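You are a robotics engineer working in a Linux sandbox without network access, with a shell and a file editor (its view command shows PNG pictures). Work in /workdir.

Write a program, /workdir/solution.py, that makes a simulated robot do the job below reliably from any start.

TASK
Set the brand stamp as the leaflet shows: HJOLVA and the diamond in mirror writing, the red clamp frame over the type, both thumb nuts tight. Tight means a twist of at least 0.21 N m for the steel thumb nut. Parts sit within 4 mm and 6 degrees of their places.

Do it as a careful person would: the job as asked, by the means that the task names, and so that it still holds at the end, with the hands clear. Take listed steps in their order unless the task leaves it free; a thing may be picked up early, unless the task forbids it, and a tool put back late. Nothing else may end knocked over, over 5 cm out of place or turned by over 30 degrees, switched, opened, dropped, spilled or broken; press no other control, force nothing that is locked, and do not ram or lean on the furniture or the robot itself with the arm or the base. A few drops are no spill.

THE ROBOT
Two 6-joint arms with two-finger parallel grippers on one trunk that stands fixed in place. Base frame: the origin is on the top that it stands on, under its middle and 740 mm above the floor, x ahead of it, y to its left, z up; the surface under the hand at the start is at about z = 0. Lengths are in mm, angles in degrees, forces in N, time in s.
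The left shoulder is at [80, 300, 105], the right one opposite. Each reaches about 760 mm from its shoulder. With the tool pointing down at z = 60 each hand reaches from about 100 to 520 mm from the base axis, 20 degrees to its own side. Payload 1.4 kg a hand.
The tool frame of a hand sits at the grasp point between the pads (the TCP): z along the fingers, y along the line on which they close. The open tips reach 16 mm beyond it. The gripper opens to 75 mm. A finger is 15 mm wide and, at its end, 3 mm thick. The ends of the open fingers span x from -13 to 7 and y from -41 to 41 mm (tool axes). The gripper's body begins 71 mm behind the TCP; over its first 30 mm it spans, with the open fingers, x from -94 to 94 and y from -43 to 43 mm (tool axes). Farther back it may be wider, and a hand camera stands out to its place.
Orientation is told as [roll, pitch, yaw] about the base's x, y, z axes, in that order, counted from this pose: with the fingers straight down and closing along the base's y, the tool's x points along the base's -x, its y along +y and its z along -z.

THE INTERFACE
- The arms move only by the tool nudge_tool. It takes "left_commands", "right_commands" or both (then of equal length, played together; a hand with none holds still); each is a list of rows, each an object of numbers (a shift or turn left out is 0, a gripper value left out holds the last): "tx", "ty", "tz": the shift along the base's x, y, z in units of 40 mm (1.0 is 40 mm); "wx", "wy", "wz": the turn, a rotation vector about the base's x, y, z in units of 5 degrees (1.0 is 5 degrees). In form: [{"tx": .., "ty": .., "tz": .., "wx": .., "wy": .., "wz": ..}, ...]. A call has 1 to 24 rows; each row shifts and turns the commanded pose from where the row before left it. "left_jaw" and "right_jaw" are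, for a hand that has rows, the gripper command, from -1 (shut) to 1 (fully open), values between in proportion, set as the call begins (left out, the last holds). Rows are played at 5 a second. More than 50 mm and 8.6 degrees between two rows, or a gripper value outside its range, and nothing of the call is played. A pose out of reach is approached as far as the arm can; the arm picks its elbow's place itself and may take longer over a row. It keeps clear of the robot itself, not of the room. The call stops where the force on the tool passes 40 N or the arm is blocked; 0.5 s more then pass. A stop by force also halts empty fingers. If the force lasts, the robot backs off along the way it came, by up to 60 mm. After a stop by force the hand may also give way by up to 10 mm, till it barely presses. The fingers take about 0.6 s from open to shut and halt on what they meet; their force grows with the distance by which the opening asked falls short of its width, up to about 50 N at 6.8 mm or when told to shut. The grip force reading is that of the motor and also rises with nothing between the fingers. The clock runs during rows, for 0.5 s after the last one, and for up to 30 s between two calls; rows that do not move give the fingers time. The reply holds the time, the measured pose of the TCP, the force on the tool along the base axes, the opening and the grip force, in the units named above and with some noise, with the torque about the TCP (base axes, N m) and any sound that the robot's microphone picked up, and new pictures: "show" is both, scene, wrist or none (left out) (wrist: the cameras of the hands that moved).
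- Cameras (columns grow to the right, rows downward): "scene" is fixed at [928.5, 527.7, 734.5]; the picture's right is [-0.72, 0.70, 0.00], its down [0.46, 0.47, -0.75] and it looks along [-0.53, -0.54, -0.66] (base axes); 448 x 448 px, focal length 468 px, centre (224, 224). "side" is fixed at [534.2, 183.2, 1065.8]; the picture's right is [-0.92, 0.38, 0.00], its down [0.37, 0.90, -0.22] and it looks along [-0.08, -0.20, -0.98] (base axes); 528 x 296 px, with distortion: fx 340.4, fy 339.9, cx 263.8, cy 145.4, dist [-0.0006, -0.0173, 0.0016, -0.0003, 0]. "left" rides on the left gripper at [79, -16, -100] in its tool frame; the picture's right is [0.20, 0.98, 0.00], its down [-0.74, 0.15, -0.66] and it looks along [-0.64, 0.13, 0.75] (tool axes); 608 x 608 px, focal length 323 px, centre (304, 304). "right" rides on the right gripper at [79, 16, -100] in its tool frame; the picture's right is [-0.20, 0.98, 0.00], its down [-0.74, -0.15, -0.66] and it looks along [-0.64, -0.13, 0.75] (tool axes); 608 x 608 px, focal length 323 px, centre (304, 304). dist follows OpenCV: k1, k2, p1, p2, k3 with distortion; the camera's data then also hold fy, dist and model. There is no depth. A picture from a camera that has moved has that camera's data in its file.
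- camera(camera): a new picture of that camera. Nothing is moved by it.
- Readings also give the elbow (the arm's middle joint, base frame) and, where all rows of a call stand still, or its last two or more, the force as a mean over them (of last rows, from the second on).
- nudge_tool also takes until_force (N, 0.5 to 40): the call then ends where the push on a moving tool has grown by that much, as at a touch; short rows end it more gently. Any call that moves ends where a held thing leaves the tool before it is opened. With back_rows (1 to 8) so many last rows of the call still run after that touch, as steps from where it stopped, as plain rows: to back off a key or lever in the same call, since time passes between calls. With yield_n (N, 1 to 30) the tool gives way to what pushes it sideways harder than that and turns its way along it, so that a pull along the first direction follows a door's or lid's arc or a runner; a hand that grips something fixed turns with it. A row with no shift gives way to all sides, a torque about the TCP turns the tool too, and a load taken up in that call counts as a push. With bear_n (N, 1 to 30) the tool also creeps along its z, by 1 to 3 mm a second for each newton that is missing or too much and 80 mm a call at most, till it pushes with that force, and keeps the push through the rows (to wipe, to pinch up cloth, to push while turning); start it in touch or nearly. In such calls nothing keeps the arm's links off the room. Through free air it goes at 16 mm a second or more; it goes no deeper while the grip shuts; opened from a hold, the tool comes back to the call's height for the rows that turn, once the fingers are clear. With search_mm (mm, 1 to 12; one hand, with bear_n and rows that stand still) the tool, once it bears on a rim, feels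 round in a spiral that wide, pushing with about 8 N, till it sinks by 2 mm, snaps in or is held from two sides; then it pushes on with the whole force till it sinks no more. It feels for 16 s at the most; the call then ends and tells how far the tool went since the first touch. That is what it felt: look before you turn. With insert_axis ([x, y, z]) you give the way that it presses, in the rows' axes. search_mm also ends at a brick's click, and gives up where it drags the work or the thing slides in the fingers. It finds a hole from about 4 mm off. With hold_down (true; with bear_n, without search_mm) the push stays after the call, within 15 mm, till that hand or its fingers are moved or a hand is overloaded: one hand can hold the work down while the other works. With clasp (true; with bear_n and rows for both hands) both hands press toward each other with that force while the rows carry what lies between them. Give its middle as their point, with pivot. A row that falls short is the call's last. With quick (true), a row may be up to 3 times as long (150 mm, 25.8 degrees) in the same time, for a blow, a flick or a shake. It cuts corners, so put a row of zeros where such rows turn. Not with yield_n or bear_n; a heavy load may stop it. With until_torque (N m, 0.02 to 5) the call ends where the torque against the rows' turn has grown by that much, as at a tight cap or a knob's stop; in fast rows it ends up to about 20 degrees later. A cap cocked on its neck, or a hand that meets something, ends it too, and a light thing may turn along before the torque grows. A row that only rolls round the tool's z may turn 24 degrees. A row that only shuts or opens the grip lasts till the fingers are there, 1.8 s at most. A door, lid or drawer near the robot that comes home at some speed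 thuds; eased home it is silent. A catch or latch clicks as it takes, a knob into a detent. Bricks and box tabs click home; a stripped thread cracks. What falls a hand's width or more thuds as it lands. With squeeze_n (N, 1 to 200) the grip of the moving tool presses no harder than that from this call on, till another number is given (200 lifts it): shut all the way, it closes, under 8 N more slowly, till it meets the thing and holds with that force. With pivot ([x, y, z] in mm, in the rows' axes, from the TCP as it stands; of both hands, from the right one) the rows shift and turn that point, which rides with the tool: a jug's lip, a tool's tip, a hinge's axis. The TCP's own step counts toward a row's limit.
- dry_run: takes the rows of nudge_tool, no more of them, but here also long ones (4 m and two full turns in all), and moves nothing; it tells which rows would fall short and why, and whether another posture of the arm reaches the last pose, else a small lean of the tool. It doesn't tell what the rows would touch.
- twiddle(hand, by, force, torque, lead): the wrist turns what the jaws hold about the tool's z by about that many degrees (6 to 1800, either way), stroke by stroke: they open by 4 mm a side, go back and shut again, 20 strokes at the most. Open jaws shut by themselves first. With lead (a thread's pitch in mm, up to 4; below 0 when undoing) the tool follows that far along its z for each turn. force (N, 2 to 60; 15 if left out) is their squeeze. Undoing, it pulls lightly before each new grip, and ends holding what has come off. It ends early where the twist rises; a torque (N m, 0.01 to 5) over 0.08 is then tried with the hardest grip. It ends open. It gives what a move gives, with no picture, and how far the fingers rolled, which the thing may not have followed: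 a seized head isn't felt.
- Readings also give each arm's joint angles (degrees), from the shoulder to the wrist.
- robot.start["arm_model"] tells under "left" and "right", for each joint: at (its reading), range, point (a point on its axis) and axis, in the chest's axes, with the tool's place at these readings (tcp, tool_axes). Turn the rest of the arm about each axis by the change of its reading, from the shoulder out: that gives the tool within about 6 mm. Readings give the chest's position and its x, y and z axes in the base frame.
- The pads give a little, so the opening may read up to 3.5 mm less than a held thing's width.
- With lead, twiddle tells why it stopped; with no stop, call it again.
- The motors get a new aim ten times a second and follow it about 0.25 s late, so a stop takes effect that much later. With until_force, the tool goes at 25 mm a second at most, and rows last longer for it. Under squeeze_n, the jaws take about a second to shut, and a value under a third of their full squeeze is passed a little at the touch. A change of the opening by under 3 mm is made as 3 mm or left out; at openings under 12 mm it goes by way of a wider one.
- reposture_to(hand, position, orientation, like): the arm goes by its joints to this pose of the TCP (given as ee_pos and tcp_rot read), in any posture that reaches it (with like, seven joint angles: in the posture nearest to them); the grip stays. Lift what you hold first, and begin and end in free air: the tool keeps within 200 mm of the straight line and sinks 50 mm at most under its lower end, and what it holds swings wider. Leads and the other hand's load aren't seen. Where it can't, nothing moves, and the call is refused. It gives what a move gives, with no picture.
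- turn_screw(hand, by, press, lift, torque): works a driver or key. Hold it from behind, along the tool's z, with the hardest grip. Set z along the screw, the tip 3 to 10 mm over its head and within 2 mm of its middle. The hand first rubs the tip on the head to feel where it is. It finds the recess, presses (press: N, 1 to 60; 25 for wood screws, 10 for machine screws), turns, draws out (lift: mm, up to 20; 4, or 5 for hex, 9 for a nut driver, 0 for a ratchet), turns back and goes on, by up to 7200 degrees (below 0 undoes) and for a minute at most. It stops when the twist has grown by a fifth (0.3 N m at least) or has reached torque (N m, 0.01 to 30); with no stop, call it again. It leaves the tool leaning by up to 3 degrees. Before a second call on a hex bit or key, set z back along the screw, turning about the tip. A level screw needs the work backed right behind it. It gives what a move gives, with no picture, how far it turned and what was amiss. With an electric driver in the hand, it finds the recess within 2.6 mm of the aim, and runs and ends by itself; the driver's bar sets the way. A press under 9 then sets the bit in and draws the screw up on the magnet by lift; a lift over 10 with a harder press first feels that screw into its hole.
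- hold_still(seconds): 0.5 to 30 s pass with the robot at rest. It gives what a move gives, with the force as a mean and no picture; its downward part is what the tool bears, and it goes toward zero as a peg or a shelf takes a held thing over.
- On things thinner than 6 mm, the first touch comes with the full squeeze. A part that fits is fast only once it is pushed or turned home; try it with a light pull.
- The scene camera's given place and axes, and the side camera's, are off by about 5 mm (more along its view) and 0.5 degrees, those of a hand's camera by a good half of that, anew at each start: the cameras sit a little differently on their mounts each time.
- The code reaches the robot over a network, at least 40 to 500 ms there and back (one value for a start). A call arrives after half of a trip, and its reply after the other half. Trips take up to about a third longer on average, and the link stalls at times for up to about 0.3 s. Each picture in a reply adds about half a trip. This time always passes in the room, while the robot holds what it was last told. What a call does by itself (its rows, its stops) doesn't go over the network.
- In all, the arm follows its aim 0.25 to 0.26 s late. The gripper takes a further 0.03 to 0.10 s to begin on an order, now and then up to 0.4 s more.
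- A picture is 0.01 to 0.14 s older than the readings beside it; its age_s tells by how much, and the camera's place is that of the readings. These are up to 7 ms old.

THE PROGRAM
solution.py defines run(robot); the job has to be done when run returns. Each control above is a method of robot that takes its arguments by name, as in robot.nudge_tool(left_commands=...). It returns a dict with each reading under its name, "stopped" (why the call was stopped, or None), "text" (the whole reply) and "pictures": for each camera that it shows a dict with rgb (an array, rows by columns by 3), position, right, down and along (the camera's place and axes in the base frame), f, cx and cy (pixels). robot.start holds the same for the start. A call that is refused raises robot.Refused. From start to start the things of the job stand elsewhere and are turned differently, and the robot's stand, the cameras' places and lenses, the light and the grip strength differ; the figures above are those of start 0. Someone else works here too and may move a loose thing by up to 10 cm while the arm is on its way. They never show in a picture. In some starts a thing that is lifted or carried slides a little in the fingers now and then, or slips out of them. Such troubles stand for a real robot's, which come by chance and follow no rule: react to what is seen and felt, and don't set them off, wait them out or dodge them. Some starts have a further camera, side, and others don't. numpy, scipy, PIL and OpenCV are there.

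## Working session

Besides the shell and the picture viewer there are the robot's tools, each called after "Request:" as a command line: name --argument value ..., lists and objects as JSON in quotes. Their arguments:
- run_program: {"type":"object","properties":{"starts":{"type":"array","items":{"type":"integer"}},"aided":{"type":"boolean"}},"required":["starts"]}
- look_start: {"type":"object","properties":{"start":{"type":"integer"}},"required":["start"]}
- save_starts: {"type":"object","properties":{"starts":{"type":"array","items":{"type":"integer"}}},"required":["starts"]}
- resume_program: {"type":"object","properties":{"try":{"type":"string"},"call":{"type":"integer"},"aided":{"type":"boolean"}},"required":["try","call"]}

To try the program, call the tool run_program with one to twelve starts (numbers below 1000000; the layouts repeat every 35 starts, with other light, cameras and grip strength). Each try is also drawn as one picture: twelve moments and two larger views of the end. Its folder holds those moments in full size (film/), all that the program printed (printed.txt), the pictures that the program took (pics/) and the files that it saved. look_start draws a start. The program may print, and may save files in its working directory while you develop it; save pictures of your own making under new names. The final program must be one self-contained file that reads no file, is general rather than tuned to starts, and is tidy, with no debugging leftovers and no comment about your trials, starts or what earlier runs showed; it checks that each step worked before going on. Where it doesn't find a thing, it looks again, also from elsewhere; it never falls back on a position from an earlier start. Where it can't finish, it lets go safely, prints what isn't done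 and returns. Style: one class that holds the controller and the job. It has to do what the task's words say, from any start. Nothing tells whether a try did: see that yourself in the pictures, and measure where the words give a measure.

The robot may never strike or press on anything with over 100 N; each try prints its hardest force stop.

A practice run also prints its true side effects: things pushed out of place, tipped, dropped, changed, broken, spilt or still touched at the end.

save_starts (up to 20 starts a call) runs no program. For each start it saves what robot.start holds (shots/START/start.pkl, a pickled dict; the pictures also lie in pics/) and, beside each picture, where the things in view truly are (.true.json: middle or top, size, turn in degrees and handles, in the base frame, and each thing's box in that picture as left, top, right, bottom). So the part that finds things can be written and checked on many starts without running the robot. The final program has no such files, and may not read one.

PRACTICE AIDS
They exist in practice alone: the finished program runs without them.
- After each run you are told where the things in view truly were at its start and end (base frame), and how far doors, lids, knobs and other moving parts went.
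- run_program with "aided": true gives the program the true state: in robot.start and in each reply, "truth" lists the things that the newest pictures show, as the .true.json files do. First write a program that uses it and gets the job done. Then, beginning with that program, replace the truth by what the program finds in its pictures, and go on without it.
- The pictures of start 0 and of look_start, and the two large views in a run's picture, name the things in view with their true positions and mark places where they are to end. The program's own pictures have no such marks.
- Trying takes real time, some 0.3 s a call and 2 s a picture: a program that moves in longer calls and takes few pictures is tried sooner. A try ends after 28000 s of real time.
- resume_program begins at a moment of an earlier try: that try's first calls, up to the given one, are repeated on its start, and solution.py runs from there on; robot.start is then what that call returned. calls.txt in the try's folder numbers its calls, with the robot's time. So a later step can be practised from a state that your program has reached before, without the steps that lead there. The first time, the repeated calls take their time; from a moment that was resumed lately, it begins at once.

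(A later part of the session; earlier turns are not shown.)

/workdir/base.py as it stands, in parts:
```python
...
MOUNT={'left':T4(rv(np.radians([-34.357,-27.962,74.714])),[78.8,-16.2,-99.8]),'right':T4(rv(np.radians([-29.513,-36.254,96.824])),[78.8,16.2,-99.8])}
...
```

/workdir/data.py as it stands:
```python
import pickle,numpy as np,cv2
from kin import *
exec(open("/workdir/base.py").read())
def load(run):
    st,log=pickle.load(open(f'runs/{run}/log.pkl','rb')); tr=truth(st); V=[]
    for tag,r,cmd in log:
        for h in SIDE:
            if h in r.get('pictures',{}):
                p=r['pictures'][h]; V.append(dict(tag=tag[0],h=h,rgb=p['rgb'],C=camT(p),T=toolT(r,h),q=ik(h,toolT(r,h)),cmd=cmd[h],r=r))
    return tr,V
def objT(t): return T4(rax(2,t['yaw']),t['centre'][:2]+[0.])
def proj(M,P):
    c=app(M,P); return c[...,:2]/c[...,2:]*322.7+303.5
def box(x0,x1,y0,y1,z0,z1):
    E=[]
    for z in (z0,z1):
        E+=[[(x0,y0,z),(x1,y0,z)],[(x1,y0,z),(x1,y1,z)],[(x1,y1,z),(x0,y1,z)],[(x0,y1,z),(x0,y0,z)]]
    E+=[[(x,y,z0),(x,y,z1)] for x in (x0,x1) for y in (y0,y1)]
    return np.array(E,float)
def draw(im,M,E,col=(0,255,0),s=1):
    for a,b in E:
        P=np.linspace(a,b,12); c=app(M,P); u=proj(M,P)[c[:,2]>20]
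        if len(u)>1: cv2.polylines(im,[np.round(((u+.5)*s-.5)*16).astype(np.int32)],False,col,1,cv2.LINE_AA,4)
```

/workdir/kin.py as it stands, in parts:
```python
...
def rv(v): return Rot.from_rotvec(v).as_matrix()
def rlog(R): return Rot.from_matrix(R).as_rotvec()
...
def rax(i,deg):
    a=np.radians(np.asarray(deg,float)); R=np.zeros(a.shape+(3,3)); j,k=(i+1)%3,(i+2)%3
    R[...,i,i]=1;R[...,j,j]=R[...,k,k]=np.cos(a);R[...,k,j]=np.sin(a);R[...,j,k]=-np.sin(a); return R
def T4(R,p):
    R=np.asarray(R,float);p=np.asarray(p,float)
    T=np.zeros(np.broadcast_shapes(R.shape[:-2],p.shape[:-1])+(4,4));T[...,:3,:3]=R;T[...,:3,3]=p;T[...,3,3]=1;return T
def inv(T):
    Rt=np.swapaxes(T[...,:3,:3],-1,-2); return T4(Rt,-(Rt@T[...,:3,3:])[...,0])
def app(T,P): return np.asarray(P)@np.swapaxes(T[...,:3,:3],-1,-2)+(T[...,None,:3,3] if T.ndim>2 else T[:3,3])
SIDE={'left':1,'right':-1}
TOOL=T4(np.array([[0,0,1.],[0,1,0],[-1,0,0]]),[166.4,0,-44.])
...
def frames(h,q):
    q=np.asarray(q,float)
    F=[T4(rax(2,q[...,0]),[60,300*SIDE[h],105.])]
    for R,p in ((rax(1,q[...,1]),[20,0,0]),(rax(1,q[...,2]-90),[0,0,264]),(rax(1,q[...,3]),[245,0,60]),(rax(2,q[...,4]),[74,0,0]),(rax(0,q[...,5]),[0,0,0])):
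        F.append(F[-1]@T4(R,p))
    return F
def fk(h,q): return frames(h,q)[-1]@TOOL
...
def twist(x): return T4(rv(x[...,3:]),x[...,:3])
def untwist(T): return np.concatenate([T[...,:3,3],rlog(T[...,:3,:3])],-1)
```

View /workdir/start0/pics/000_scene.png

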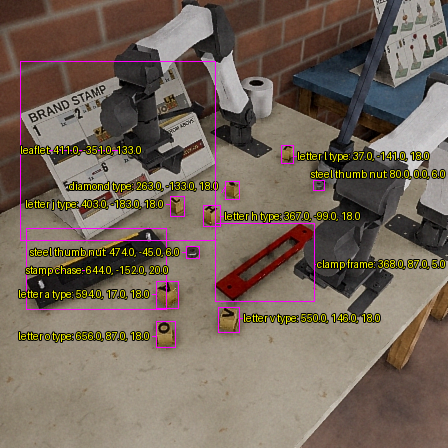

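```bash
cd /workdir; cat fit.py | head -40; ls runs; ls runs/006_start6 | head; ls shots/6 shots/6/pics; cat m.py mont.py crop.py
```

```text
import numpy as np,cv2
from kin import *
GZ0,GZ1=34.5,36.;F=322.7;CX=303.5
TABLE,DARK,YELLOW,BRASS,RED,STEEL,INK,HAND=range(8)
COL=np.array([[150,143,125],[45,47,52],[205,165,40],[185,150,70],[150,15,12],[150,150,155],[25,22,42],[50,50,55]],float)
def proj(c): return c[...,:2]/c[...,2:]*F+CX
class Shape:
    def __init__(s,boxes=(),cyls=(),glyph=None):
        s.box=np.array(boxes,float).reshape(-1,7); s.cyl=np.array(cyls,float).reshape(-1,6); s.glyph=[np.array(l,float) for l in glyph or ()]
        if glyph:
            s.ink=np.zeros((641,641),np.uint8); cv2.fillPoly(s.ink,[np.round((l*20+320)*16).astype(np.int32) for l in s.glyph],1,shift=4)
    def samples(s,eye,step,counts=None):
        """points, tangents; step = angular step"""
        P=[];D=[];used=[]
        def cnt(length,mid):
            n=counts[len(used)] if counts else int(np.clip(length/(step*np.linalg.norm(mid-eye)),1,70)); used.append(n); return (np.arange(n)+.5)/n
        def line(a,b):
            a=np.array(a,float);b=np.array(b,float); t=cnt(np.linalg.norm(b-a),(a+b)/2)
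            P.append(a+t[:,None]*(b-a)); D.append(np.tile((b-a)/np.linalg.norm(b-a),(len(t),1)))
        for x0,x1,y0,y1,z0,z1,m in s.box:
            for z in (z0,z1):
                for y in (y0,y1): line((x0,y,z),(x1,y,z))
                for x in (x0,x1): line((x,y0,z),(x,y1,z))
            for x in (x0,x1):
                for y in (y0,y1): line((x,y,z0),(x,y,z1))
        for x,y,r,z0,z1,m in s.cyl:
            for z in (z0,z1):
                a=2*np.pi*cnt(2*np.pi*r*1.5,np.array([x,y,z]))
                P.append(np.c_[x+r*np.cos(a),y+r*np.sin(a),z+0*a]); D.append(np.c_[-np.sin(a),np.cos(a),0*a])
            a0=np.arctan2(eye[1]-y,eye[0]-x); b=np.arccos(min(1,r/np.hypot(eye[1]-y,eye[0]-x)))
            for a in (a0-b,a0+b): line((x+r*np.cos(a),y+r*np.sin(a),z0),(x+r*np.cos(a),y+r*np.sin(a),z1))
        for l in s.glyph:
            for a,b in zip(l,np.roll(l,-1,0)):
                for z in (GZ0,GZ1): line((*a,z),(*b,z))
        return np.vstack(P),np.vstack(D),used
    def cast(s,eye,rays):
        """nearest hit: distance (in ray units), material, face id"""
        best=np.full(len(rays),np.inf);mat=np.zeros(len(rays),int);face=np.zeros(len(rays),int)
        rays=np.where(np.abs(rays)<1e-9,1e-9,rays)
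        for b in s.box:
003_start7
004_start6
005_start41
005_start6
006_start16
006_start25
006_start6
calls.txt
film
film.png
log.pkl
pics
printed.txt
solution.py
shots/6:
pics
start.pkl

shots/6/pics:
000_left.json
000_left.png
000_left.true.json
000_right.json
000_right.png
000_right.true.json
000_scene.json
000_scene.png
000_scene.true.json
000_side.json
000_side.png
000_side.true.json
import sys,cv2
from mont import mont
# m.py out cols scale files...
out,cols,sc=sys.argv[1],int(sys.argv[2]),float(sys.argv[3])
ims=[]
for f in sys.argv[4:]:
    im=cv2.imread(f); im=cv2.resize(im,None,fx=sc,fy=sc,interpolation=cv2.INTER_CUBIC if sc>1 else cv2.INTER_AREA)
    cv2.putText(im,f.split('/')[-1][:-4],(5,18),0,0.55,(0,255,255),2); ims.append(im)
cv2.imwrite(out,mont(ims,cols))
import sys,pickle,cv2,numpy as np
def mont(ims,cols,size=None):
    if size: ims=[cv2.resize(i,size,interpolation=cv2.INTER_AREA) for i in ims]
    h=max(i.shape[0] for i in ims); w=max(i.shape[1] for i in ims)
    rows=(len(ims)+cols-1)//cols
    out=np.zeros((rows*h,cols*w,3),np.uint8)
    for k,i in enumerate(ims):
        out[k//cols*h:k//cols*h+i.shape[0],k%cols*w:k%cols*w+i.shape[1]]=i
    return out
if __name__=='__main__':
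    cam=sys.argv[1]; ss=[int(x) for x in sys.argv[2].split(',')]
    ims=[]
    for s in ss:
        im=pickle.load(open(f'shots/{s}/start.pkl','rb'))['pictures'][cam]['rgb'][:,:,::-1].copy()
        cv2.putText(im,str(s),(5,20),0,0.7,(0,255,255),2); ims.append(im)
    cv2.imwrite(sys.argv[3],mont(ims,int(sys.argv[4])))
import sys,cv2,numpy as np
from mont import mont
# crop.py out cols size gamma file:x0,y0,x1,y1 ...
out,cols,size,g=sys.argv[1],int(sys.argv[2]),int(sys.argv[3]),float(sys.argv[4])
ims=[]
for a in sys.argv[5:]:
    f,b=a.split(':'); x0,y0,x1,y1=map(int,b.split(','))
    im=cv2.imread(f)[y0:y1,x0:x1]; s=size/max(im.shape[:2])
    im=cv2.resize(im,None,fx=s,fy=s,interpolation=cv2.INTER_CUBIC)
    im=(255*(im/255.)**g).astype(np.uint8)
    cv2.putText(im,f.split('/')[-1][:-4],(5,18),0,0.55,(0,255,255),1); ims.append(im)
cv2.imwrite(out,mont(ims,cols))
```

```bash
cd /workdir; cat > t10.py <<'E'
from prep2 import *
CAM=pickle.load(open('cams.pkl','rb'))
def grav(h,q):
    Fr=frames(h,q); m=[1.24,.85,.46,.35,.6]; c=[[0,0,132],[120,0,50],[55,0,25],[0,0,0],[70,0,-10]]
    ax=[2,1,1,1,2,0];tau=np.zeros(6)
    for j in range(6):
        for k in range(max(j,1),6):
            p=app(Fr[k],np.array(c[k-1],float))-Fr[j][:3,3]
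            tau[j]+=np.cross(p/1000,[0,0,-9.81*m[k-1]])@Fr[j][:3,ax[j]]
    return tau
if __name__=='__main__':
  for run,VV in CAM.items():
    for h in SIDE:
        V=[v for v in VV if v['h']==h and v['n']>=2]
        for v in V:
            v['g']=grav(h,v['q']); v['L']=np.linalg.cholesky(np.linalg.inv(np.linalg.inv(v['H'])+np.diag([.3**2]*3+[.002**2]*3))).T
        Q=np.array([v['q'] for v in V]);G=np.array([v['g'] for v in V]);D=np.tanh(np.array([v['cmd']-v['q'] for v in V])/.3);C2=np.array([v['C2'] for v in V]);L=np.array([v['L'] for v in V])
        print(run,h,len(V))
        for name in ('off','off+g','off+sg','off+dir','off+g+dir','off+sg+dir','off+scale','off+base','off+g+base'):
            def model(x):
                dq=x[:6]+0*Q
                if '+g' in name: dq=dq+x[12:18]*G
                if '+sg' in name: dq=dq+x[12:18]*G+x[30:36]*np.tanh(G/.03)
                if 'dir' in name: dq=dq+x[18:24]*D
                if 'scale' in name: dq=dq+x[18:24]*(Q-Q.mean(0))/50
                B=twist(x[24:30]*[1,1,1,.0175,.0175,.0175]) if 'base' in name else np.eye(4)
                S=T4(np.eye(3),[60,300*SIDE[h],0])
                return S@B@inv(S)@fk(h,Q+dq)@MOUNT[h]@twist(x[6:12]*[1,1,1,.0175,.0175,.0175])
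            def res(x):
                e=untwist(inv(C2)@model(x));r=(L@e[...,None])[...,0]
                return np.r_[np.ravel(r),x/np.r_[[10]*6,3,3,3,.5,.5,.5,[5]*12,[3,3,3,1,1,1],[3]*6]]
            s=least_squares(res,np.zeros(36),loss='soft_l1',f_scale=2);r=s.fun[:-36].reshape(-1,6);x=s.x
            print('  %-11s'%name,'cost %.0f'%s.cost,'med chi %.1f'%np.median((r**2).sum(1)),'off',x[:6],'mount',x[6:12],'g',x[12:18] if 'g' in name else '','dir',x[18:24] if 'dir' in name or 'scale' in name else '',x[24:30] if 'base' in name else '',x[30:] if 'sg' in name else '')
E
python3 t10.py | cut -c1-260
```

```text
006_start6 left 27
  off         cost 303 med chi 30.9 off [ 0.82  0.75 -0.34  1.06 -0.82 -1.78] mount [-1.85 -1.6   3.57  0.1  -0.1   0.04] g  dir   
  off+g       cost 271 med chi 21.5 off [ 0.81  0.63 -0.55  1.03 -0.8  -1.78] mount [-1.71 -3.02  4.69  0.05 -0.12  0.02] g [ 0.    0.   -0.02  0.84  0.94  0.1 ] dir   
  off+sg      cost 265 med chi 26.1 off [ 0.82  0.6  -0.58  0.99 -0.82 -1.78] mount [-1.75 -2.91  4.55  0.05 -0.12  0.02] g [ 0.    0.    0.    0.68 -0.68 -1.01] dir   [ 0.    0.05 -0.05  0.09  0.26  0.05]
  off+dir     cost 280 med chi 26.1 off [ 0.84  0.72 -0.34  1.07 -0.84 -1.77] mount [-1.87 -1.88  3.68  0.11 -0.08  0.06] g  dir [-0.18 -0.02  0.01 -0.02 -0.03 -0.08]  
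  off+g+dir   cost 240 med chi 18.5 off [ 0.84  0.64 -0.74  0.98 -0.82 -1.76] mount [-1.71 -3.25  4.72  0.04 -0.09  0.04] g [-0.    0.    0.02  0.94  0.94 -0.1 ] dir [-0.18 -0.02 -0.    0.08 -0.01 -0.05]  
  off+sg+dir  cost 236 med chi 21.4 off [ 0.84  0.58 -0.69  0.94 -0.84 -1.76] mount [-1.74 -3.15  4.65  0.05 -0.09  0.04] g [ 0.    0.    0.02  0.88 -0.51  1.3 ] dir [-0.17 -0.01 -0.    0.08 -0.01 -0.05]  [-0.    0.05 -0.06  0.03  0.23 -0.06]
  off+scale   cost 281 med chi 23.5 off [ 0.8   0.7  -0.52  1.29 -0.81 -1.78] mount [-1.61 -2.63  4.25 -0.   -0.11  0.02] g  dir [-0.17 -0.15 -0.16 -0.44 -0.3  -0.05]  
  off+base    cost 125 med chi 8.9 off [ 0.19  0.33  0.07  1.17 -1.07 -2.47] mount [-2.35 -1.    3.06  0.03  0.02  0.18] g  dir  [ 5.74  4.03 -1.56  0.25 -0.25  0.  ] 
  off+g+base  cost 95 med chi 5.6 off [ 0.18 -0.04  0.17  1.16 -1.04 -2.47] mount [-2.26 -2.2   4.18  0.01 -0.01  0.15] g [ 0.    0.05 -0.01  0.49  1.31  0.25] dir  [ 6.79  3.31 -1.33  0.06 -0.45  0.  ] 
006_start6 right 30
  off         cost 517 med chi 45.0 off [-0.02 -0.49  1.18 -1.73  0.91  2.25] mount [ 1.08  2.15 -0.53 -0.01 -0.24 -0.28] g  dir   
  off+g       cost 424 med chi 42.4 off [-0.04 -1.72 -0.01 -1.59  0.95  2.22] mount [ 0.86  1.12  0.42  0.03 -0.2  -0.23] g [-0.    0.15  0.27 -0.16  1.02 -0.89] dir   
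  off+sg      cost 418 med chi 38.6 off [-0.03 -1.54  0.01 -1.65  0.92  2.23] mount [ 0.86  1.26  0.33  0.05 -0.2  -0.24] g [-0.    0.15  0.27 -0.29 -0.15 -5.16] dir   [-0.   -0.14  0.    0.11  0.2   0.17]
  off+dir     cost 498 med chi 44.4 off [-0.03 -0.49  1.18 -1.75  0.9   2.24] mount [ 1.15  2.11 -0.66 -0.   -0.21 -0.27] g  dir [-0.08  0.03  0.01  0.05 -0.1  -0.16]  
  off+g+dir   cost 409 med chi 38.6 off [-0.05 -1.65  0.32 -1.66  0.93  2.22] mount [ 1.04  1.3   0.23  0.05 -0.19 -0.24] g [ 0.    0.15  0.2  -0.09  0.63 -1.38] dir [-0.06 -0.05  0.01  0.01 -0.07 -0.14]  
  off+sg+dir  cost 405 med chi 34.6 off [-0.04 -1.49  0.28 -1.72  0.92  2.24] mount [ 1.08  1.44  0.16  0.07 -0.2  -0.25] g [ 0.    0.14  0.21 -0.24 -0.22 -3.8 ] dir [-0.05 -0.05  0.03  0.03 -0.06 -0.13]  [ 0.   -0.13  0.03  0.11  0.15  0.09]
  off+scale   cost 342 med chi 26.8 off [-0.05 -1.13  1.28 -1.38  0.88  2.17] mount [ 0.44 -0.07  1.5  -0.01 -0.2  -0.2 ] g  dir [ 0.54  0.63 -0.25 -0.48 -0.3  -0.  ]  
  off+base    cost 148 med chi 9.1 off [-0.39  0.07  0.4  -1.82  1.27  2.05] mount [-0.09 -0.15  1.12 -0.   -0.14 -0.1 ] g  dir  [-5.23 -2.78  0.62 -0.51 -0.43 -0.  ] 
  off+g+base  cost 116 med chi 6.5 off [-0.41  0.04 -0.33 -1.83  1.23  2.02] mount [-0.17 -1.41  2.42  0.03 -0.1  -0.06] g [-0.    0.04  0.16  0.22  1.64 -0.96] dir  [-5.01 -2.18  1.76 -0.19 -0.67 -0.  ] 
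006_start16 left 30
  off         cost 296 med chi 19.6 off [-0.08 -0.16  0.78 -0.73  0.45 -1.98] mount [2.29 2.35 4.44 0.23 0.38 0.11] g  dir   
  off+g       cost 257 med chi 16.9 off [-0.07 -0.78  0.56 -0.69  0.45 -1.97] mount [2.36 1.35 5.43 0.22 0.34 0.08] g [-0.    0.06  0.02  0.58  0.63 -1.39] dir   
  off+sg      cost 239 med chi 14.6 off [-0.08 -0.68  0.39 -0.83  0.45 -2.  ] mount [2.38 1.64 5.38 0.2  0.35 0.08] g [ 0.    0.06  0.06  0.18 -0.36 -1.24] dir   [ 0.   -0.06  0.03  0.29  0.17  0.01]
  off+dir     cost 238 med chi 14.9 off [-0.1  -0.12  0.75 -0.75  0.45 -1.96] mount [2.4  2.46 4.57 0.22 0.36 0.08] g  dir [-0.19 -0.08 -0.03 -0.09 -0.04 -0.06]  
  off+g+dir   cost 190 med chi 12.6 off [-0.11 -0.81  0.82 -0.71  0.48 -1.98] mount [2.44 1.77 5.32 0.21 0.32 0.06] g [-0.    0.08 -0.03  0.46  0.44 -2.1 ] dir [-0.18 -0.12 -0.01 -0.07 -0.07 -0.06]  
  off+sg+dir  cost 174 med chi 11.4 off [-0.11 -0.69  0.56 -0.89  0.48 -2.  ] mount [2.45 2.03 5.18 0.19 0.32 0.06] g [ 0.    0.07  0.02  0.12  0.07 -1.75] dir [-0.18 -0.12 -0.02 -0.05 -0.08 -0.07]  [-0.   -0.06  0.05  0.3   0.04  0.  ]
  off+scale   cost 260 med chi 15.1 off [-0.08 -0.41  0.94 -0.75  0.47 -1.97] mount [2.3  1.82 5.07 0.23 0.34 0.08] g  dir [ 0.09 -0.04 -0.39 -0.51 -0.04 -0.02]  
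  off+base    cost 176 med chi 12.9 off [-0.26  0.29  0.26 -0.46  0.23 -2.3 ] mount [2.7  1.77 5.43 0.31 0.34 0.05] g  dir  [ 0.71  3.03 -1.7   0.2  -0.69 -0.  ] 
  off+g+base  cost 136 med chi 9.3 off [-0.23  0.36  0.42 -0.57  0.27 -2.28] mount [ 2.76 -0.09  7.07  0.29  0.31  0.04] g [-0.    0.04 -0.04  0.71  1.88  0.8 ] dir  [ 1.37  2.19 -0.25 -0.11 -1.11 -0.  ] 
006_start16 right 23
  off         cost 180 med chi 15.5 off [-0.25  0.2   0.38 -0.35  0.81 -1.93] mount [ 3.42  3.47  0.17 -0.19  0.01 -0.22] g  dir   
  off+g       cost 170 med chi 14.6 off [-0.26  0.08  2.58 -0.66  0.8  -1.92] mount [ 3.48  2.95  0.47 -0.2   0.03 -0.21] g [ 0.    0.   -0.44  0.74  0.18 -1.55] dir   
  off+sg      cost 168 med chi 14.9 off [-0.26  0.09  2.55 -2.24  0.81 -1.92] mount [ 3.48  2.97  0.4  -0.18  0.02 -0.22] g [-0.   -0.   -0.48  0.68  0.09  0.12] dir   [-0.    0.01  0.23  1.58  0.   -0.08]
  off+dir     cost 147 med chi 14.9 off [-0.26  0.22  0.35 -0.34  0.79 -1.91] mount [ 3.46  3.46  0.18 -0.19  0.02 -0.22] g  dir [-0.15 -0.    0.   -0.02  0.03 -0.14]  
  off+g+dir   cost 138 med chi 9.7 off [-0.27  0.1   2.44 -0.61  0.8  -1.91] mount [ 3.46  2.94  0.53 -0.22  0.04 -0.2 ] g [-0.    0.   -0.42  0.67  0.45 -1.33] dir [-0.15 -0.01  0.   -0.01  0.06 -0.12]  
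  off+sg+dir  cost 136 med chi 10.2 off [-0.28  0.07  2.43 -1.81  0.81 -1.91] mount [ 3.45  2.93  0.53 -0.21  0.04 -0.2 ] g [ 0.    0.   -0.45  0.65 -0.12 -3.22] dir [-0.16 -0.01  0.01 -0.01  0.04 -0.12]  [-0.    0.01  0.22  1.19  0.1   0.08]
  off+scale   cost 175 med chi 16.0 off [-0.24  0.13  0.38 -0.32  0.8  -1.92] mount [ 3.38  3.19  0.28 -0.19  0.03 -0.2 ] g  dir [-0.04  0.01 -0.11 -0.22 -0.04 -0.04]  
  off+base    cost 90 med chi 7.9 off [-0.36  0.58  0.51 -0.61  1.13 -1.7 ] mount [ 2.5   3.59  0.02 -0.1   0.15 -0.04] g  dir  [ 0.72 -0.7   0.44 -0.38 -0.78 -0.  ] 
  off+g+base  cost 74 med chi 6.3 off [-0.33  0.38  2.64 -0.85  1.14 -1.67] mount [ 2.43  2.77  0.56 -0.12  0.18 -0.02] g [ 0.    0.03 -0.4   0.72  0.89  1.62] dir  [ 1.99 -0.09  0.23 -0.19 -1.02 -0.  ] 
006_start25 left 26
  off         cost 1037 med chi 165.8 off [ 1.19  2.09 -2.07  3.52 -1.54  5.48] mount [-1.8  -4.18  5.01  0.06 -0.04  0.12] g  dir   
  off+g       cost 869 med chi 120.1 off [ 1.21  2.02 -4.51  3.27 -1.67  5.59] mount [-0.89 -5.23  6.27  0.03  0.05  0.14] g [-0.   -0.01  0.45  0.92 -1.01 -1.88] dir   
  off+sg      cost 861 med chi 120.8 off [ 1.21  1.78 -4.2   3.2  -1.71  5.6 ] mount [-0.95 -4.79  6.33  0.01  0.08  0.17] g [-0.   -0.01  0.5   0.5  -2.18  1.03] dir   [ 0.    0.16 -0.37  0.26  0.24 -0.1 ]
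  off+dir     cost 958 med chi 171.9 off [ 1.24  2.03 -2.07  3.58 -1.65  5.53] mount [-1.63 -3.83  4.93  0.14  0.05  0.19] g  dir [-0.19 -0.01  0.16 -0.28  0.07 -0.1 ]  
  off+g+dir   cost 824 med chi 128.8 off [ 1.29  1.68 -4.06  3.32 -1.77  5.64] mount [-1.4  -5.14  6.34  0.06  0.1   0.22] g [-0.    0.03  0.37  1.01 -1.28 -0.31] dir [-0.2  -0.04  0.11 -0.18 -0.11 -0.02]  
  off+sg+dir  cost 813 med chi 99.4 off [ 1.28  1.52 -3.66  3.21 -1.82  5.64] mount [-1.36 -4.6   6.38  0.09  0.12  0.24] g [-0.    0.03  0.38  0.51 -2.3   1.9 ] dir [-0.19 -0.01  0.17 -0.16 -0.08 -0.07]  [ 0.    0.14 -0.32  0.34  0.23 -0.11]
  off+scale   cost 826 med chi 119.9 off [ 1.07  2.16 -2.08  3.43 -1.63  5.47] mount [-0.67 -4.45  4.28 -0.17  0.08  0.14] g  dir [-0.52 -1.05 -0.92 -1.52  0.22  0.09]  
  off+base    cost 221 med chi 13.2 off [ 0.34  0.55  0.39  3.05 -2.05  4.41] mount [-1.    1.72 -0.42  0.17  0.07  0.15] g  dir  [16.26  0.91 -4.61  0.64 -1.05  0.  ] 
  off+g+base  cost 172 med chi 9.2 off [ 0.36  0.38  0.69  2.85 -1.97  4.47] mount [-0.92  0.21  1.    0.16  0.05  0.13] g [-0.    0.05 -0.05  0.66  1.5   1.62] dir  [16.45  0.06 -3.03  0.39 -1.26  0.  ] 
006_start25 right 27
  off         cost 414 med chi 47.7 off [-0.96  1.12 -0.66  1.47  0.98 -2.5 ] mount [ 1.43 -0.44  0.58  0.33 -0.12 -0.23] g  dir   
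  off+g       cost 348 med chi 36.4 off [-0.91  0.76 -3.29  1.52  0.97 -2.47] mount [ 0.88 -1.12  1.54  0.33 -0.13 -0.2 ] g [0.   0.03 0.5  0.35 0.02 0.78] dir   
  off+sg      cost 327 med chi 40.7 off [-0.92  0.67 -2.81  1.43  0.98 -2.48] mount [ 0.91 -0.99  1.55  0.27 -0.13 -0.19] g [ 0.    0.03  0.47  0.14 -2.54 -0.65] dir   [-0.    0.06 -0.25  0.18  0.5   0.06]
  off+dir     cost 370 med chi 34.2 off [-0.91  1.21 -0.75  1.51  0.96 -2.46] mount [ 1.57 -0.3   0.56  0.33 -0.08 -0.2 ] g  dir [-0.21 -0.    0.1   0.01  0.07 -0.07]  
  off+g+dir   cost 310 med chi 26.3 off [-0.86  0.79 -3.08  1.46  0.93 -2.44] mount [ 0.98 -0.97  1.44  0.34 -0.1  -0.17] g [-0.    0.03  0.46  0.41 -0.09 -0.1 ] dir [-0.2  -0.03  0.05  0.07 -0.04 -0.08]  
  off+sg+dir  cost 285 med chi 26.6 off [-0.87  0.75 -2.75  1.44  0.98 -2.46] mount [ 0.93 -1.02  1.59  0.27 -0.1  -0.17] g [-0.    0.03  0.44  0.23 -2.45  3.04] dir [-0.2  -0.01  0.06  0.07  0.11 -0.07]  [-0.    0.07 -0.25  0.16  0.59 -0.14]
  off+scale   cost 368 med chi 35.2 off [-0.94  1.13 -0.89  1.69  0.98 -2.49] mount [ 1.26 -1.02  0.76  0.28 -0.09 -0.19] g  dir [-0.19 -0.11 -0.25 -0.7  -0.01 -0.04]  
  off+base    cost 147 med chi 13.0 off [-0.25  0.54  0.55  1.02  1.25 -1.62] mount [ 0.62  0.76 -0.57  0.27 -0.09 -0.13] g  dir  [ 8.25 -2.33 -0.16 -0.51 -0.77 -0.  ] 
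  off+g+base  cost 116 med chi 9.8 off [-0.31  0.45 -0.01  1.14  1.25 -1.69] mount [ 0.55 -0.39  0.67  0.31 -0.09 -0.13] g [-0.    0.05  0.08  0.49  1.4   0.32] dir  [ 8.5  -1.3  -0.51 -0.1  -1.07 -0.  ] 
```

```bash
cd /workdir; cat > t11.py <<'E'
from t10 import *
import itertools
DS=[]
for run,VV in CAM.items():
    for h in SIDE:
        V=[v for v in VV if v['h']==h and v['n']>=2]
        for v in V:
            v['g']=grav(h,v['q']); v['L']=np.linalg.cholesky(np.linalg.inv(np.linalg.inv(v['H'])+np.diag([.3**2]*3+[.002**2]*3))).T
        DS.append(dict(run=run,h=h,Q=np.array([v['q'] for v in V]),G=np.array([v['g'] for v in V]),D=np.tanh(np.array([v['cmd']-v['q'] for v in V])/.3),C2=np.array([v['C2'] for v in V]),L=np.array([v['L'] for v in V])))
r_=np.pi/180
def model(d,p):
    g=lambda k,n=6:p.get(k,np.zeros(n))
    Q,G,D=d['Q'],d['G'],d['D']
    q=Q+g('off')+g('g')*G+g('sg')*np.tanh(G/.05)+g('dir')*D+g('scale')*Q/50+g('sin')*np.sin(Q*r_)+g('cos')*np.cos(Q*r_)
    T=T4(rv(np.r_[g('tilt',2),0]*r_),[60,300*SIDE[d['h']],0]+g('base',3))@T4(rax(2,q[:,0]),[0,0,105.])
    ln=g('len',4)
    for R,pp in ((rax(1,q[:,1]),[20+ln[0],0,0]),(rax(1,q[:,2]-90),[0,0,264+ln[1]]),(rax(1,q[:,3]),[245+ln[2],0,60]),(rax(2,q[:,4]),[74+ln[3],0,0]),(rax(0,q[:,5]),[0,0,0])):
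        T=T@T4(R,pp)
    return T@TOOL@MOUNT[d['h']]@twist(np.r_[g('mp',3),g('mr',3)*r_])
SD=dict(off=[5]*6,base=[15]*3,tilt=[1,1],mp=[3,3,5],mr=[.3]*3,g=[1]*6,sg=[1]*6,dir=[1]*6,scale=[1]*6,len=[5]*4,sin=[2]*6,cos=[2]*6)
def fit(own,shared,show=False):
    so=np.concatenate([SD[k] for k in own]);ss=np.concatenate([SD[k] for k in shared]) if shared else np.zeros(0)
    def un(x,ks):
        o={};i=0
        for k in ks: n=len(SD[k]);o[k]=x[i:i+n];i+=n
        return o
    n=len(so);m=len(ss);x=np.zeros(6*n+m);sd=np.r_[np.tile(so,6),ss]
    def rs(d,y): return (d['L']@untwist(inv(d['C2'])@model(d,un(y[:n],own)|un(y[n:],shared)))[...,None])[...,0]
    for it in range(8):
        H=np.diag(1/sd**2);b=-x/sd**2;chi=[]
        for i,d in enumerate(DS):
            ix=np.r_[i*n:i*n+n,6*n:6*n+m];y=x[ix];r=rs(d,y);J=np.stack([(rs(d,y+e)-r)/1e-4 for e in np.eye(n+m)*1e-4],-1)
            c=(r**2).sum(1);chi+=list(c);w=1/(1+c/(15 if it>1 else 1e4));H[np.ix_(ix,ix)]+=np.einsum('a,aij,aik->jk',w,J,J);b[ix]-=np.einsum('a,aij,ai->j',w,J,r)
        x+=np.linalg.solve(H,b)
    chi=np.array(chi)
    print(own,shared,'cost %.0f'%(15*np.log(1+chi/15).sum()+((x/sd)**2).sum()),'med %.1f'%np.median(chi),un(x[6*n:],shared))
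    if show:
        for i,d in enumerate(DS): print('    ',d['run'],d['h'],un(x[i*n:i*n+n],own))
    return [un(x[i*n:i*n+n],own)|un(x[6*n:],shared) for i in range(6)]
if __name__=='__main__':
    B=['off','base','mp','mr']
    fit(B,[]);fit(B+['tilt'],[])
    for s in (['g'],['sg'],['dir'],['scale'],['len'],['tilt'],['g','dir'],['g','dir','sg'],['g','dir','len'],['g','dir','tilt']): fit(B,s)
    for o in ('g','dir','scale','len','tilt','sg'): fit(B+[o],[k for k in ('g','dir') if k!=o])
    fit(B,['g','dir'],True);fit(B+['tilt'],['g','dir'],True)
E
python3 t11.py | cut -c1-300
```

```text
['off', 'base', 'mp', 'mr'] [] cost 2338 med 18.1 {}
['off', 'base', 'mp', 'mr', 'tilt'] [] cost 1463 med 9.9 {}
['off', 'base', 'mp', 'mr'] ['g'] cost 2089 med 15.5 {'g': array([ 0.  ,  0.06,  0.2 ,  0.36,  0.73, -0.38])}
['off', 'base', 'mp', 'mr'] ['sg'] cost 2194 med 17.6 {'sg': array([ 0.  ,  0.06,  0.07,  0.31,  0.09, -0.01])}
['off', 'base', 'mp', 'mr'] ['dir'] cost 2065 med 14.8 {'dir': array([-0.18, -0.03,  0.01, -0.04, -0.05, -0.11])}
['off', 'base', 'mp', 'mr'] ['scale'] cost 2167 med 16.5 {'scale': array([ 0.06,  0.24, -0.12, -0.48, -0.16, -0.03])}
['off', 'base', 'mp', 'mr'] ['len'] cost 2242 med 17.8 {'len': array([ 0.75,  0.58, -1.83, -1.22])}
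['off', 'base', 'mp', 'mr'] ['tilt'] cost 1737 med 12.1 {'tilt': array([-0.02, -0.91])}
['off', 'base', 'mp', 'mr'] ['g', 'dir'] cost 1806 med 11.8 {'g': array([ 0.  ,  0.06,  0.2 ,  0.35,  0.56, -0.86]), 'dir': array([-0.17, -0.06,  0.01,  0.  , -0.05, -0.1 ])}
['off', 'base', 'mp', 'mr'] ['g', 'dir', 'sg'] cost 1762 med 11.1 {'g': array([ 0.  ,  0.06,  0.2 ,  0.21, -0.28, -0.15]), 'dir': array([-0.17, -0.06,  0.01,  0.01, -0.05, -0.1 ]), 'sg': array([ 0.  , -0.03, -0.17,  0.14,  0.16, -0.06])}
['off', 'base', 'mp', 'mr'] ['g', 'dir', 'len'] cost 1763 med 10.7 {'g': array([ 0.  ,  0.07,  0.24,  0.51,  0.33, -1.04]), 'dir': array([-0.17, -0.06,  0.  , -0.01, -0.05, -0.1 ]), 'len': array([ 1.29,  0.32, -1.34,  2.16])}
['off', 'base', 'mp', 'mr'] ['g', 'dir', 'tilt'] cost 987 med 5.2 {'g': array([0.  , 0.05, 0.07, 0.44, 1.4 , 0.26]), 'dir': array([-0.18, -0.06, -0.02, -0.04, -0.06, -0.08]), 'tilt': array([-0.02, -1.01])}
['off', 'base', 'mp', 'mr', 'g'] ['dir'] cost 1739 med 11.4 {'dir': array([-0.17, -0.05,  0.  , -0.  , -0.05, -0.1 ])}
['off', 'base', 'mp', 'mr', 'dir'] ['g'] cost 1771 med 11.9 {'g': array([ 0.  ,  0.06,  0.19,  0.34,  0.62, -0.77])}
['off', 'base', 'mp', 'mr', 'scale'] ['g', 'dir'] cost 1700 med 9.9 {'g': array([ 0.  ,  0.14,  0.16,  0.56,  0.1 , -0.49]), 'dir': array([-0.18, -0.06,  0.01, -0.01, -0.05, -0.1 ])}
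['off', 'base', 'mp', 'mr', 'len'] ['g', 'dir'] cost 1725 med 10.2 {'g': array([ 0.  ,  0.07,  0.23,  0.51,  0.31, -1.04]), 'dir': array([-0.17, -0.06,  0.  , -0.01, -0.05, -0.1 ])}
['off', 'base', 'mp', 'mr', 'tilt'] ['g', 'dir'] cost 797 med 3.7 {'g': array([0.  , 0.04, 0.04, 0.42, 1.22, 0.19]), 'dir': array([-0.18, -0.06, -0.02, -0.04, -0.06, -0.08])}
['off', 'base', 'mp', 'mr', 'sg'] ['g', 'dir'] cost 1742 med 11.0 {'g': array([ 0.  ,  0.06,  0.21,  0.19, -0.21, -0.18]), 'dir': array([-0.17, -0.06,  0.01,  0.01, -0.05, -0.1 ])}
['off', 'base', 'mp', 'mr'] ['g', 'dir'] cost 1806 med 11.8 {'g': array([ 0.  ,  0.06,  0.2 ,  0.35,  0.56, -0.86]), 'dir': array([-0.17, -0.06,  0.01,  0.  , -0.05, -0.1 ])}
     006_start6 left {'off': array([ 0.21, -0.32, -1.25,  1.51, -0.92, -2.28]), 'base': array([ 5.44,  2.86, -2.74]), 'mp': array([-2.63, -1.86,  4.04]), 'mr': array([0.05, 0.09, 0.14])}
     006_start6 right {'off': array([-0.53, -0.19, -0.88, -1.77,  1.  ,  1.74]), 'base': array([-7.41, -1.21,  1.91]), 'mp': array([ 0.32, -1.45,  2.11]), 'mr': array([ 0.08, -0.13, -0.12])}
     006_start16 left {'off': array([-0.12, -0.58, -1.12, -0.12,  0.48, -2.09]), 'base': array([-1.39,  0.96, -2.33]), 'mp': array([2.81, 1.31, 6.01]), 'mr': array([0.24, 0.25, 0.12])}
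     006_start16 right {'off': array([-0.42, -0.18, -0.68, -0.56,  0.75, -2.13]), 'base': array([-1.6 ,  0.59,  1.86]), 'mp': array([3.19, 2.19, 1.24]), 'mr': array([-0.18,  0.06, -0.05])}
     006_start25 left {'off': array([ 0.49,  0.04, -1.24,  3.4 , -1.73,  4.89]), 'base': array([13.  , -1.01, -3.57]), 'mp': array([-2.03, -0.42,  0.58]), 'mr': array([-0.11,  0.17,  0.23])}
     006_start25 right {'off': array([-0.36,  0.09, -0.82,  1.17,  0.93, -2.04]), 'base': array([ 5.37, -0.62,  0.94]), 'mp': array([ 1.31, -0.61,  0.43]), 'mr': array([ 0.2 , -0.19, -0.21])}
['off', 'base', 'mp', 'mr', 'tilt'] ['g', 'dir'] cost 797 med 3.7 {'g': array([0.  , 0.04, 0.04, 0.42, 1.22, 0.19]), 'dir': array([-0.18, -0.06, -0.02, -0.04, -0.06, -0.08])}
     006_start6 left {'off': array([ 0.19,  0.12, -0.21,  1.23, -1.09, -2.4 ]), 'base': array([ 6.57,  3.62, -1.23]), 'mp': array([-2.49, -2.6 ,  4.5 ]), 'mr': array([0.04, 0.08, 0.13]), 'tilt': array([ 0.05, -0.51])}
     006_start6 right {'off': array([-0.46,  0.06,  0.15, -1.95,  1.25,  2.  ]), 'base': array([-5.55, -2.39,  1.98]), 'mp': array([-0.16, -1.69,  2.48]), 'mr': array([ 0.05, -0.1 , -0.07]), 'tilt': array([-0.21, -0.63])}
     006_start16 left {'off': array([-0.2 ,  0.24, -0.16, -0.37,  0.27, -2.31]), 'base': array([ 0.63,  2.02, -1.61]), 'mp': array([3.01, 0.7 , 6.52]), 'mr': array([0.28, 0.22, 0.1 ]), 'tilt': array([-0.05, -0.94])}
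     006_start16 right {'off': array([-0.37,  0.6 ,  0.21, -0.66,  1.12, -1.76]), 'base': array([ 1.21, -0.63,  0.74]), 'mp': array([2.65, 2.31, 1.52]), 'mr': array([-0.09,  0.13,  0.04]), 'tilt': array([-0.05, -1.16])}
     006_start25 left {'off': array([ 0.33,  0.53,  0.09,  2.96, -2.01,  4.48]), 'base': array([16.07,  0.59, -3.56]), 'mp': array([-0.96,  0.5 ,  0.75]), 'mr': array([0.18, 0.06, 0.1 ]), 'tilt': array([ 0.43, -1.27])}
     006_start25 right {'off': array([-0.25,  0.59,  0.24,  0.97,  1.25, -1.65]), 'base': array([ 8.42, -1.83,  0.46]), 'mp': array([ 0.6 , -0.43,  0.78]), 'mr': array([ 0.3 , -0.09, -0.1 ]), 'tilt': array([-0.16, -1.09])}
```

```bash
cd /workdir; cat > t12.py <<'E'
from t11 import *
P=fit(['off','base','mp','mr','tilt'],['g','dir'])
for d,p in zip(DS,P):
    h=d['h'];q=np.array([[0,25,76,79,0,0.]]);dd=dict(Q=q,G=grav(h,q[0])[None],D=0*q,h=h)
    pp=dict(p);pp['mp']=pp['mr']=np.zeros(3)
    T=model(dd,pp)[0]@inv(MOUNT[h]);T0=fk(h,q[0]);print(d['run'],h,(T-T0)[:3,3],np.degrees(rlog(T[:3,:3]@T0[:3,:3].T)))
print({(d['run'][9:],d['h']):np.round(np.r_[p['off'],p['base'],p['tilt'],p['mp'],p['mr']],2).tolist() for d,p in zip(DS,P)})
print(grav('left',[0,25,76,79,0,0.]))
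# friction
for run,VV in CAM.items():
    for h in SIDE:
        V=[v for v in VV if v['h']==h]
        Q=np.array([v['q'] for v in V]);C=np.array([v['cmd'] for v in V]);G=np.array([grav(h,q) for q in Q])
        E=(C-Q)[1:];dq=np.diff(Q,axis=0);G=G[1:];print(run,h)
        for j in range(6):
            s=np.sign(E[:,j]-np.median(E[:,j])*0);k=(np.abs(dq[:,j])>4)&(s==np.sign(dq[:,j]))
            A=np.c_[np.ones(k.sum()),s[k]]
            if j in(1,2): A=np.c_[np.abs(G[k,j]),s[k],s[k]*np.abs(G[k,j])]
            if j in(3,4): A=np.c_[G[k,j],s[k]]
            c=np.linalg.lstsq(A,E[k,j],rcond=None)[0];print('   ',j,k.sum(),c,'rms %.2f'%np.std(E[k,j]-A@c),'G %.1f..%.1f'%(G[:,j].min(),G[:,j].max()))
E
python3 t12.py | cut -c1-1500; ls runs/004_start6 runs/005_start6; cat e2.py
```

```text
['off', 'base', 'mp', 'mr', 'tilt'] ['g', 'dir'] cost 797 med 3.7 {'g': array([0.  , 0.04, 0.04, 0.42, 1.22, 0.19]), 'dir': array([-0.18, -0.06, -0.02, -0.04, -0.06, -0.08])}
006_start6 left [ 0.48 -0.37  0.46] [-1.02  1.19  2.6 ]
006_start6 right [0.04 0.38 1.07] [ 1.07 -1.82 -2.44]
006_start16 left [ 0.19 -0.02  0.37] [ 0.21 -0.69  2.11]
006_start16 right [ 0.12 -0.81  0.48] [ 1.06 -0.49  1.4 ]
006_start25 left [ 0.23 -0.82  0.68] [-1.7   2.78 -4.09]
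006_start25 right [ 0.53 -0.6   1.02] [1.12 1.24 1.39]
{('6', 'left'): [0.19, 0.12, -0.21, 1.23, -1.09, -2.4, 6.57, 3.62, -1.23, 0.05, -0.51, -2.49, -2.6, 4.5, 0.04, 0.08, 0.13], ('6', 'right'): [-0.46, 0.06, 0.15, -1.95, 1.25, 2.0, -5.55, -2.39, 1.98, -0.21, -0.63, -0.16, -1.69, 2.48, 0.05, -0.1, -0.07], ('16', 'left'): [-0.2, 0.24, -0.16, -0.37, 0.27, -2.31, 0.63, 2.02, -1.61, -0.05, -0.94, 3.01, 0.7, 6.52, 0.28, 0.22, 0.1], ('16', 'right'): [-0.37, 0.6, 0.21, -0.66, 1.12, -1.76, 1.21, -0.63, 0.74, -0.05, -1.16, 2.65, 2.31, 1.52, -0.09, 0.13, 0.04], ('25', 'left'): [0.33, 0.53, 0.09, 2.96, -2.01, 4.48, 16.07, 0.59, -3.56, 0.43, -1.27, -0.96, 0.5, 0.75, 0.18, 0.06, 0.1], ('25', 'right'): [-0.25, 0.59, 0.24, 0.97, 1.25, -1.65, 8.42, -1.83, 0.46, -0.16, -1.09, 0.6, -0.43, 0.78, 0.3, -0.09, -0.1]}
[0.   7.75 4.6  0.05 0.   0.  ]
006_start6 left
    0 22 [-0.02  0.29] rms 0.15 G 0.0..0.0
    1 18 [-0.01  0.43  0.09] rms 0.32 G 1.4..10.9
    2 19 [-0.03  0.17  0.19] rms 0.39 G 4.5..5.5
    3 24 [-0.17  0.73] rms 0.32 G -0.1..1.1
    4 23 [-1.34  0.9 ] rms 0.18 G -0.2..0.2
    5 22 [0.08 0.73] rms 0.21 G -0.0..0.0
006_start6 right
    0 23 [-0.06  0.36] rms 0.22 G 0.0..0.0
    1 26 [-0.05 -0.01  0.16] rms 0.26 G 1.8..11.2
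    2 19 [-0.03 -0.19  0.25] rms 0.29 G 4.0..5.7
    3 24 [-0.13  0.72] rms 0.34 G -0.3..1.2
    4 25 [-0.56  1.02] rms 0.18 G -0.3..0.3
    5 23 [-0.01  0.79] rms 0.19 G -0.0..0.0
006_start16 left
    0 24 [-0.04  0.38] rms 0.23 G 0.0..0.0
    1 20 [-0.03  0.19  0.12] rms 0.37 G 2.3..11.4
    2 17 [0.02 0.51 0.1 ] rms 0.35 G 4.0..5.5
    3 23 [-0.53  0.97] rms 0.52 G -0.3..1.1
    4 29 [-0.69  0.84] rms 0.25 G -0.3..0.2
    5 26 [-0.09  0.74] rms 0.20 G -0.0..0.0
006_start16 right
    0 17 [-0.11  0.34] rms 0.25 G 0.0..0.0
    1 17 [-0.03  0.45  0.11] rms 0.35 G 1.8..11.1
    2 20 [-0.04  2.62 -0.28] rms 0.42 G 4.5..5.6
    3 18 [-0.2   0.95] rms 0.36 G 0.0..1.1
    4 18 [-1.28  0.78] rms 0.16 G -0.3..0.3
    5 18 [-0.11  0.75] rms 0.18 G -0.0..0.0
006_start25 left
    0 19 [-0.09  0.62] rms 0.20 G 0.0..0.0
    1 25 [0.   0.43 0.08] rms 0.28 G 2.0..10.5
    2 25 [-0.04 -0.13  0.21] rms 0.36 G 4.2..5.6
    3 23 [-0.12  0.84] rms 0.31 G -0.2..1.1
    4 23 [-1.07  0.75] rms 0.25 G -0.3..0.3
    5 21 [-0.02  0.69] rms 0.27 G -0.0..0.0
006_start25 right
    0 19 [0.05 0.35] rms 0.17 G 0.0..0.0
    1 18 [-0.02  0.33  0.14] rms 0.34 G 2.6..10.6
    2 19 [-0.04  2.47 -0.29] rms 0.49 G 4.2..5.5
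    3 19 [-0.   0.9] rms 0.26 G -0.1..1.1
    4 25 [-0.7   0.86] rms 0.14 G -0.3..0.3
    5 19 [0.08 0.66] rms 0.16 G -0.0..0.0
runs/004_start6:
calls.txt
film
film.png
log.pkl
pics
printed.txt
solution.py

runs/005_start6:
calls.txt
film
film.png
log.pkl
pics
printed.txt
rec.pkl
solution.py
def run(robot):
    x=X(robot)
    h='left'; a=x.arm[h]
    rec=[]
    def setc(q,n=None,tail=0,tag=''):
        nonlocal qc
        p0,R0=a.fk(qc);p1,R1=a.fk(q)
        r=x.rel(h,p1-p0,np.degrees(Rot.from_matrix(R1@R0.T).as_rotvec()),n=n,tail=tail)
        qc=np.array(q); note(tag)
    def note(tag):
        p,R=x.pose(h); qm,e=a.ik(p,R,x.q(h))
        rec.append((tag,x.last['t'],qc.copy(),qm,x.q(h),x.last[h+'_ft_force'],x.last[h+'_ft_torque']))
    for P,e in (([380,200,120],[0,0,-60]),([250,300,120],[0,0,0]),([480,100,120],[0,-25,0])):
        r=x.keep(robot.reposture_to(hand=h,position=P,orientation=e)); x.say(h,'rep')
        if P[0]==380: print(r['text'])
        qc,_=a.ik(np.array(P,float),rpy(e),x.q(h)); note('rep')
        x.keep(robot.hold_still(seconds=1)); note('hold1')
        x.keep(robot.hold_still(seconds=5)); note('hold5')
        sg=np.array([1,-1,1,-1,1,1.])
        for d,n in ((1,8),(-1,14),(1,12)):
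            for k in range(n): setc(qc+d*.3*sg,1,tag='step')
            x.keep(robot.hold_still(seconds=1)); note('hold1')
            x.keep(robot.hold_still(seconds=5)); note('hold5')
        for d,n in ((-4,1),(4,1),(-4,4),(4,4),(-4,12),(4,12)):
            setc(qc+d*sg*np.array([1,.5,1,.5,.5,.5]),n,tag=f'big{n}'); x.keep(robot.hold_still(seconds=.5)); note('hold.5')
    pickle.dump(rec,open('rec.pkl','wb'))
    x.save()
```

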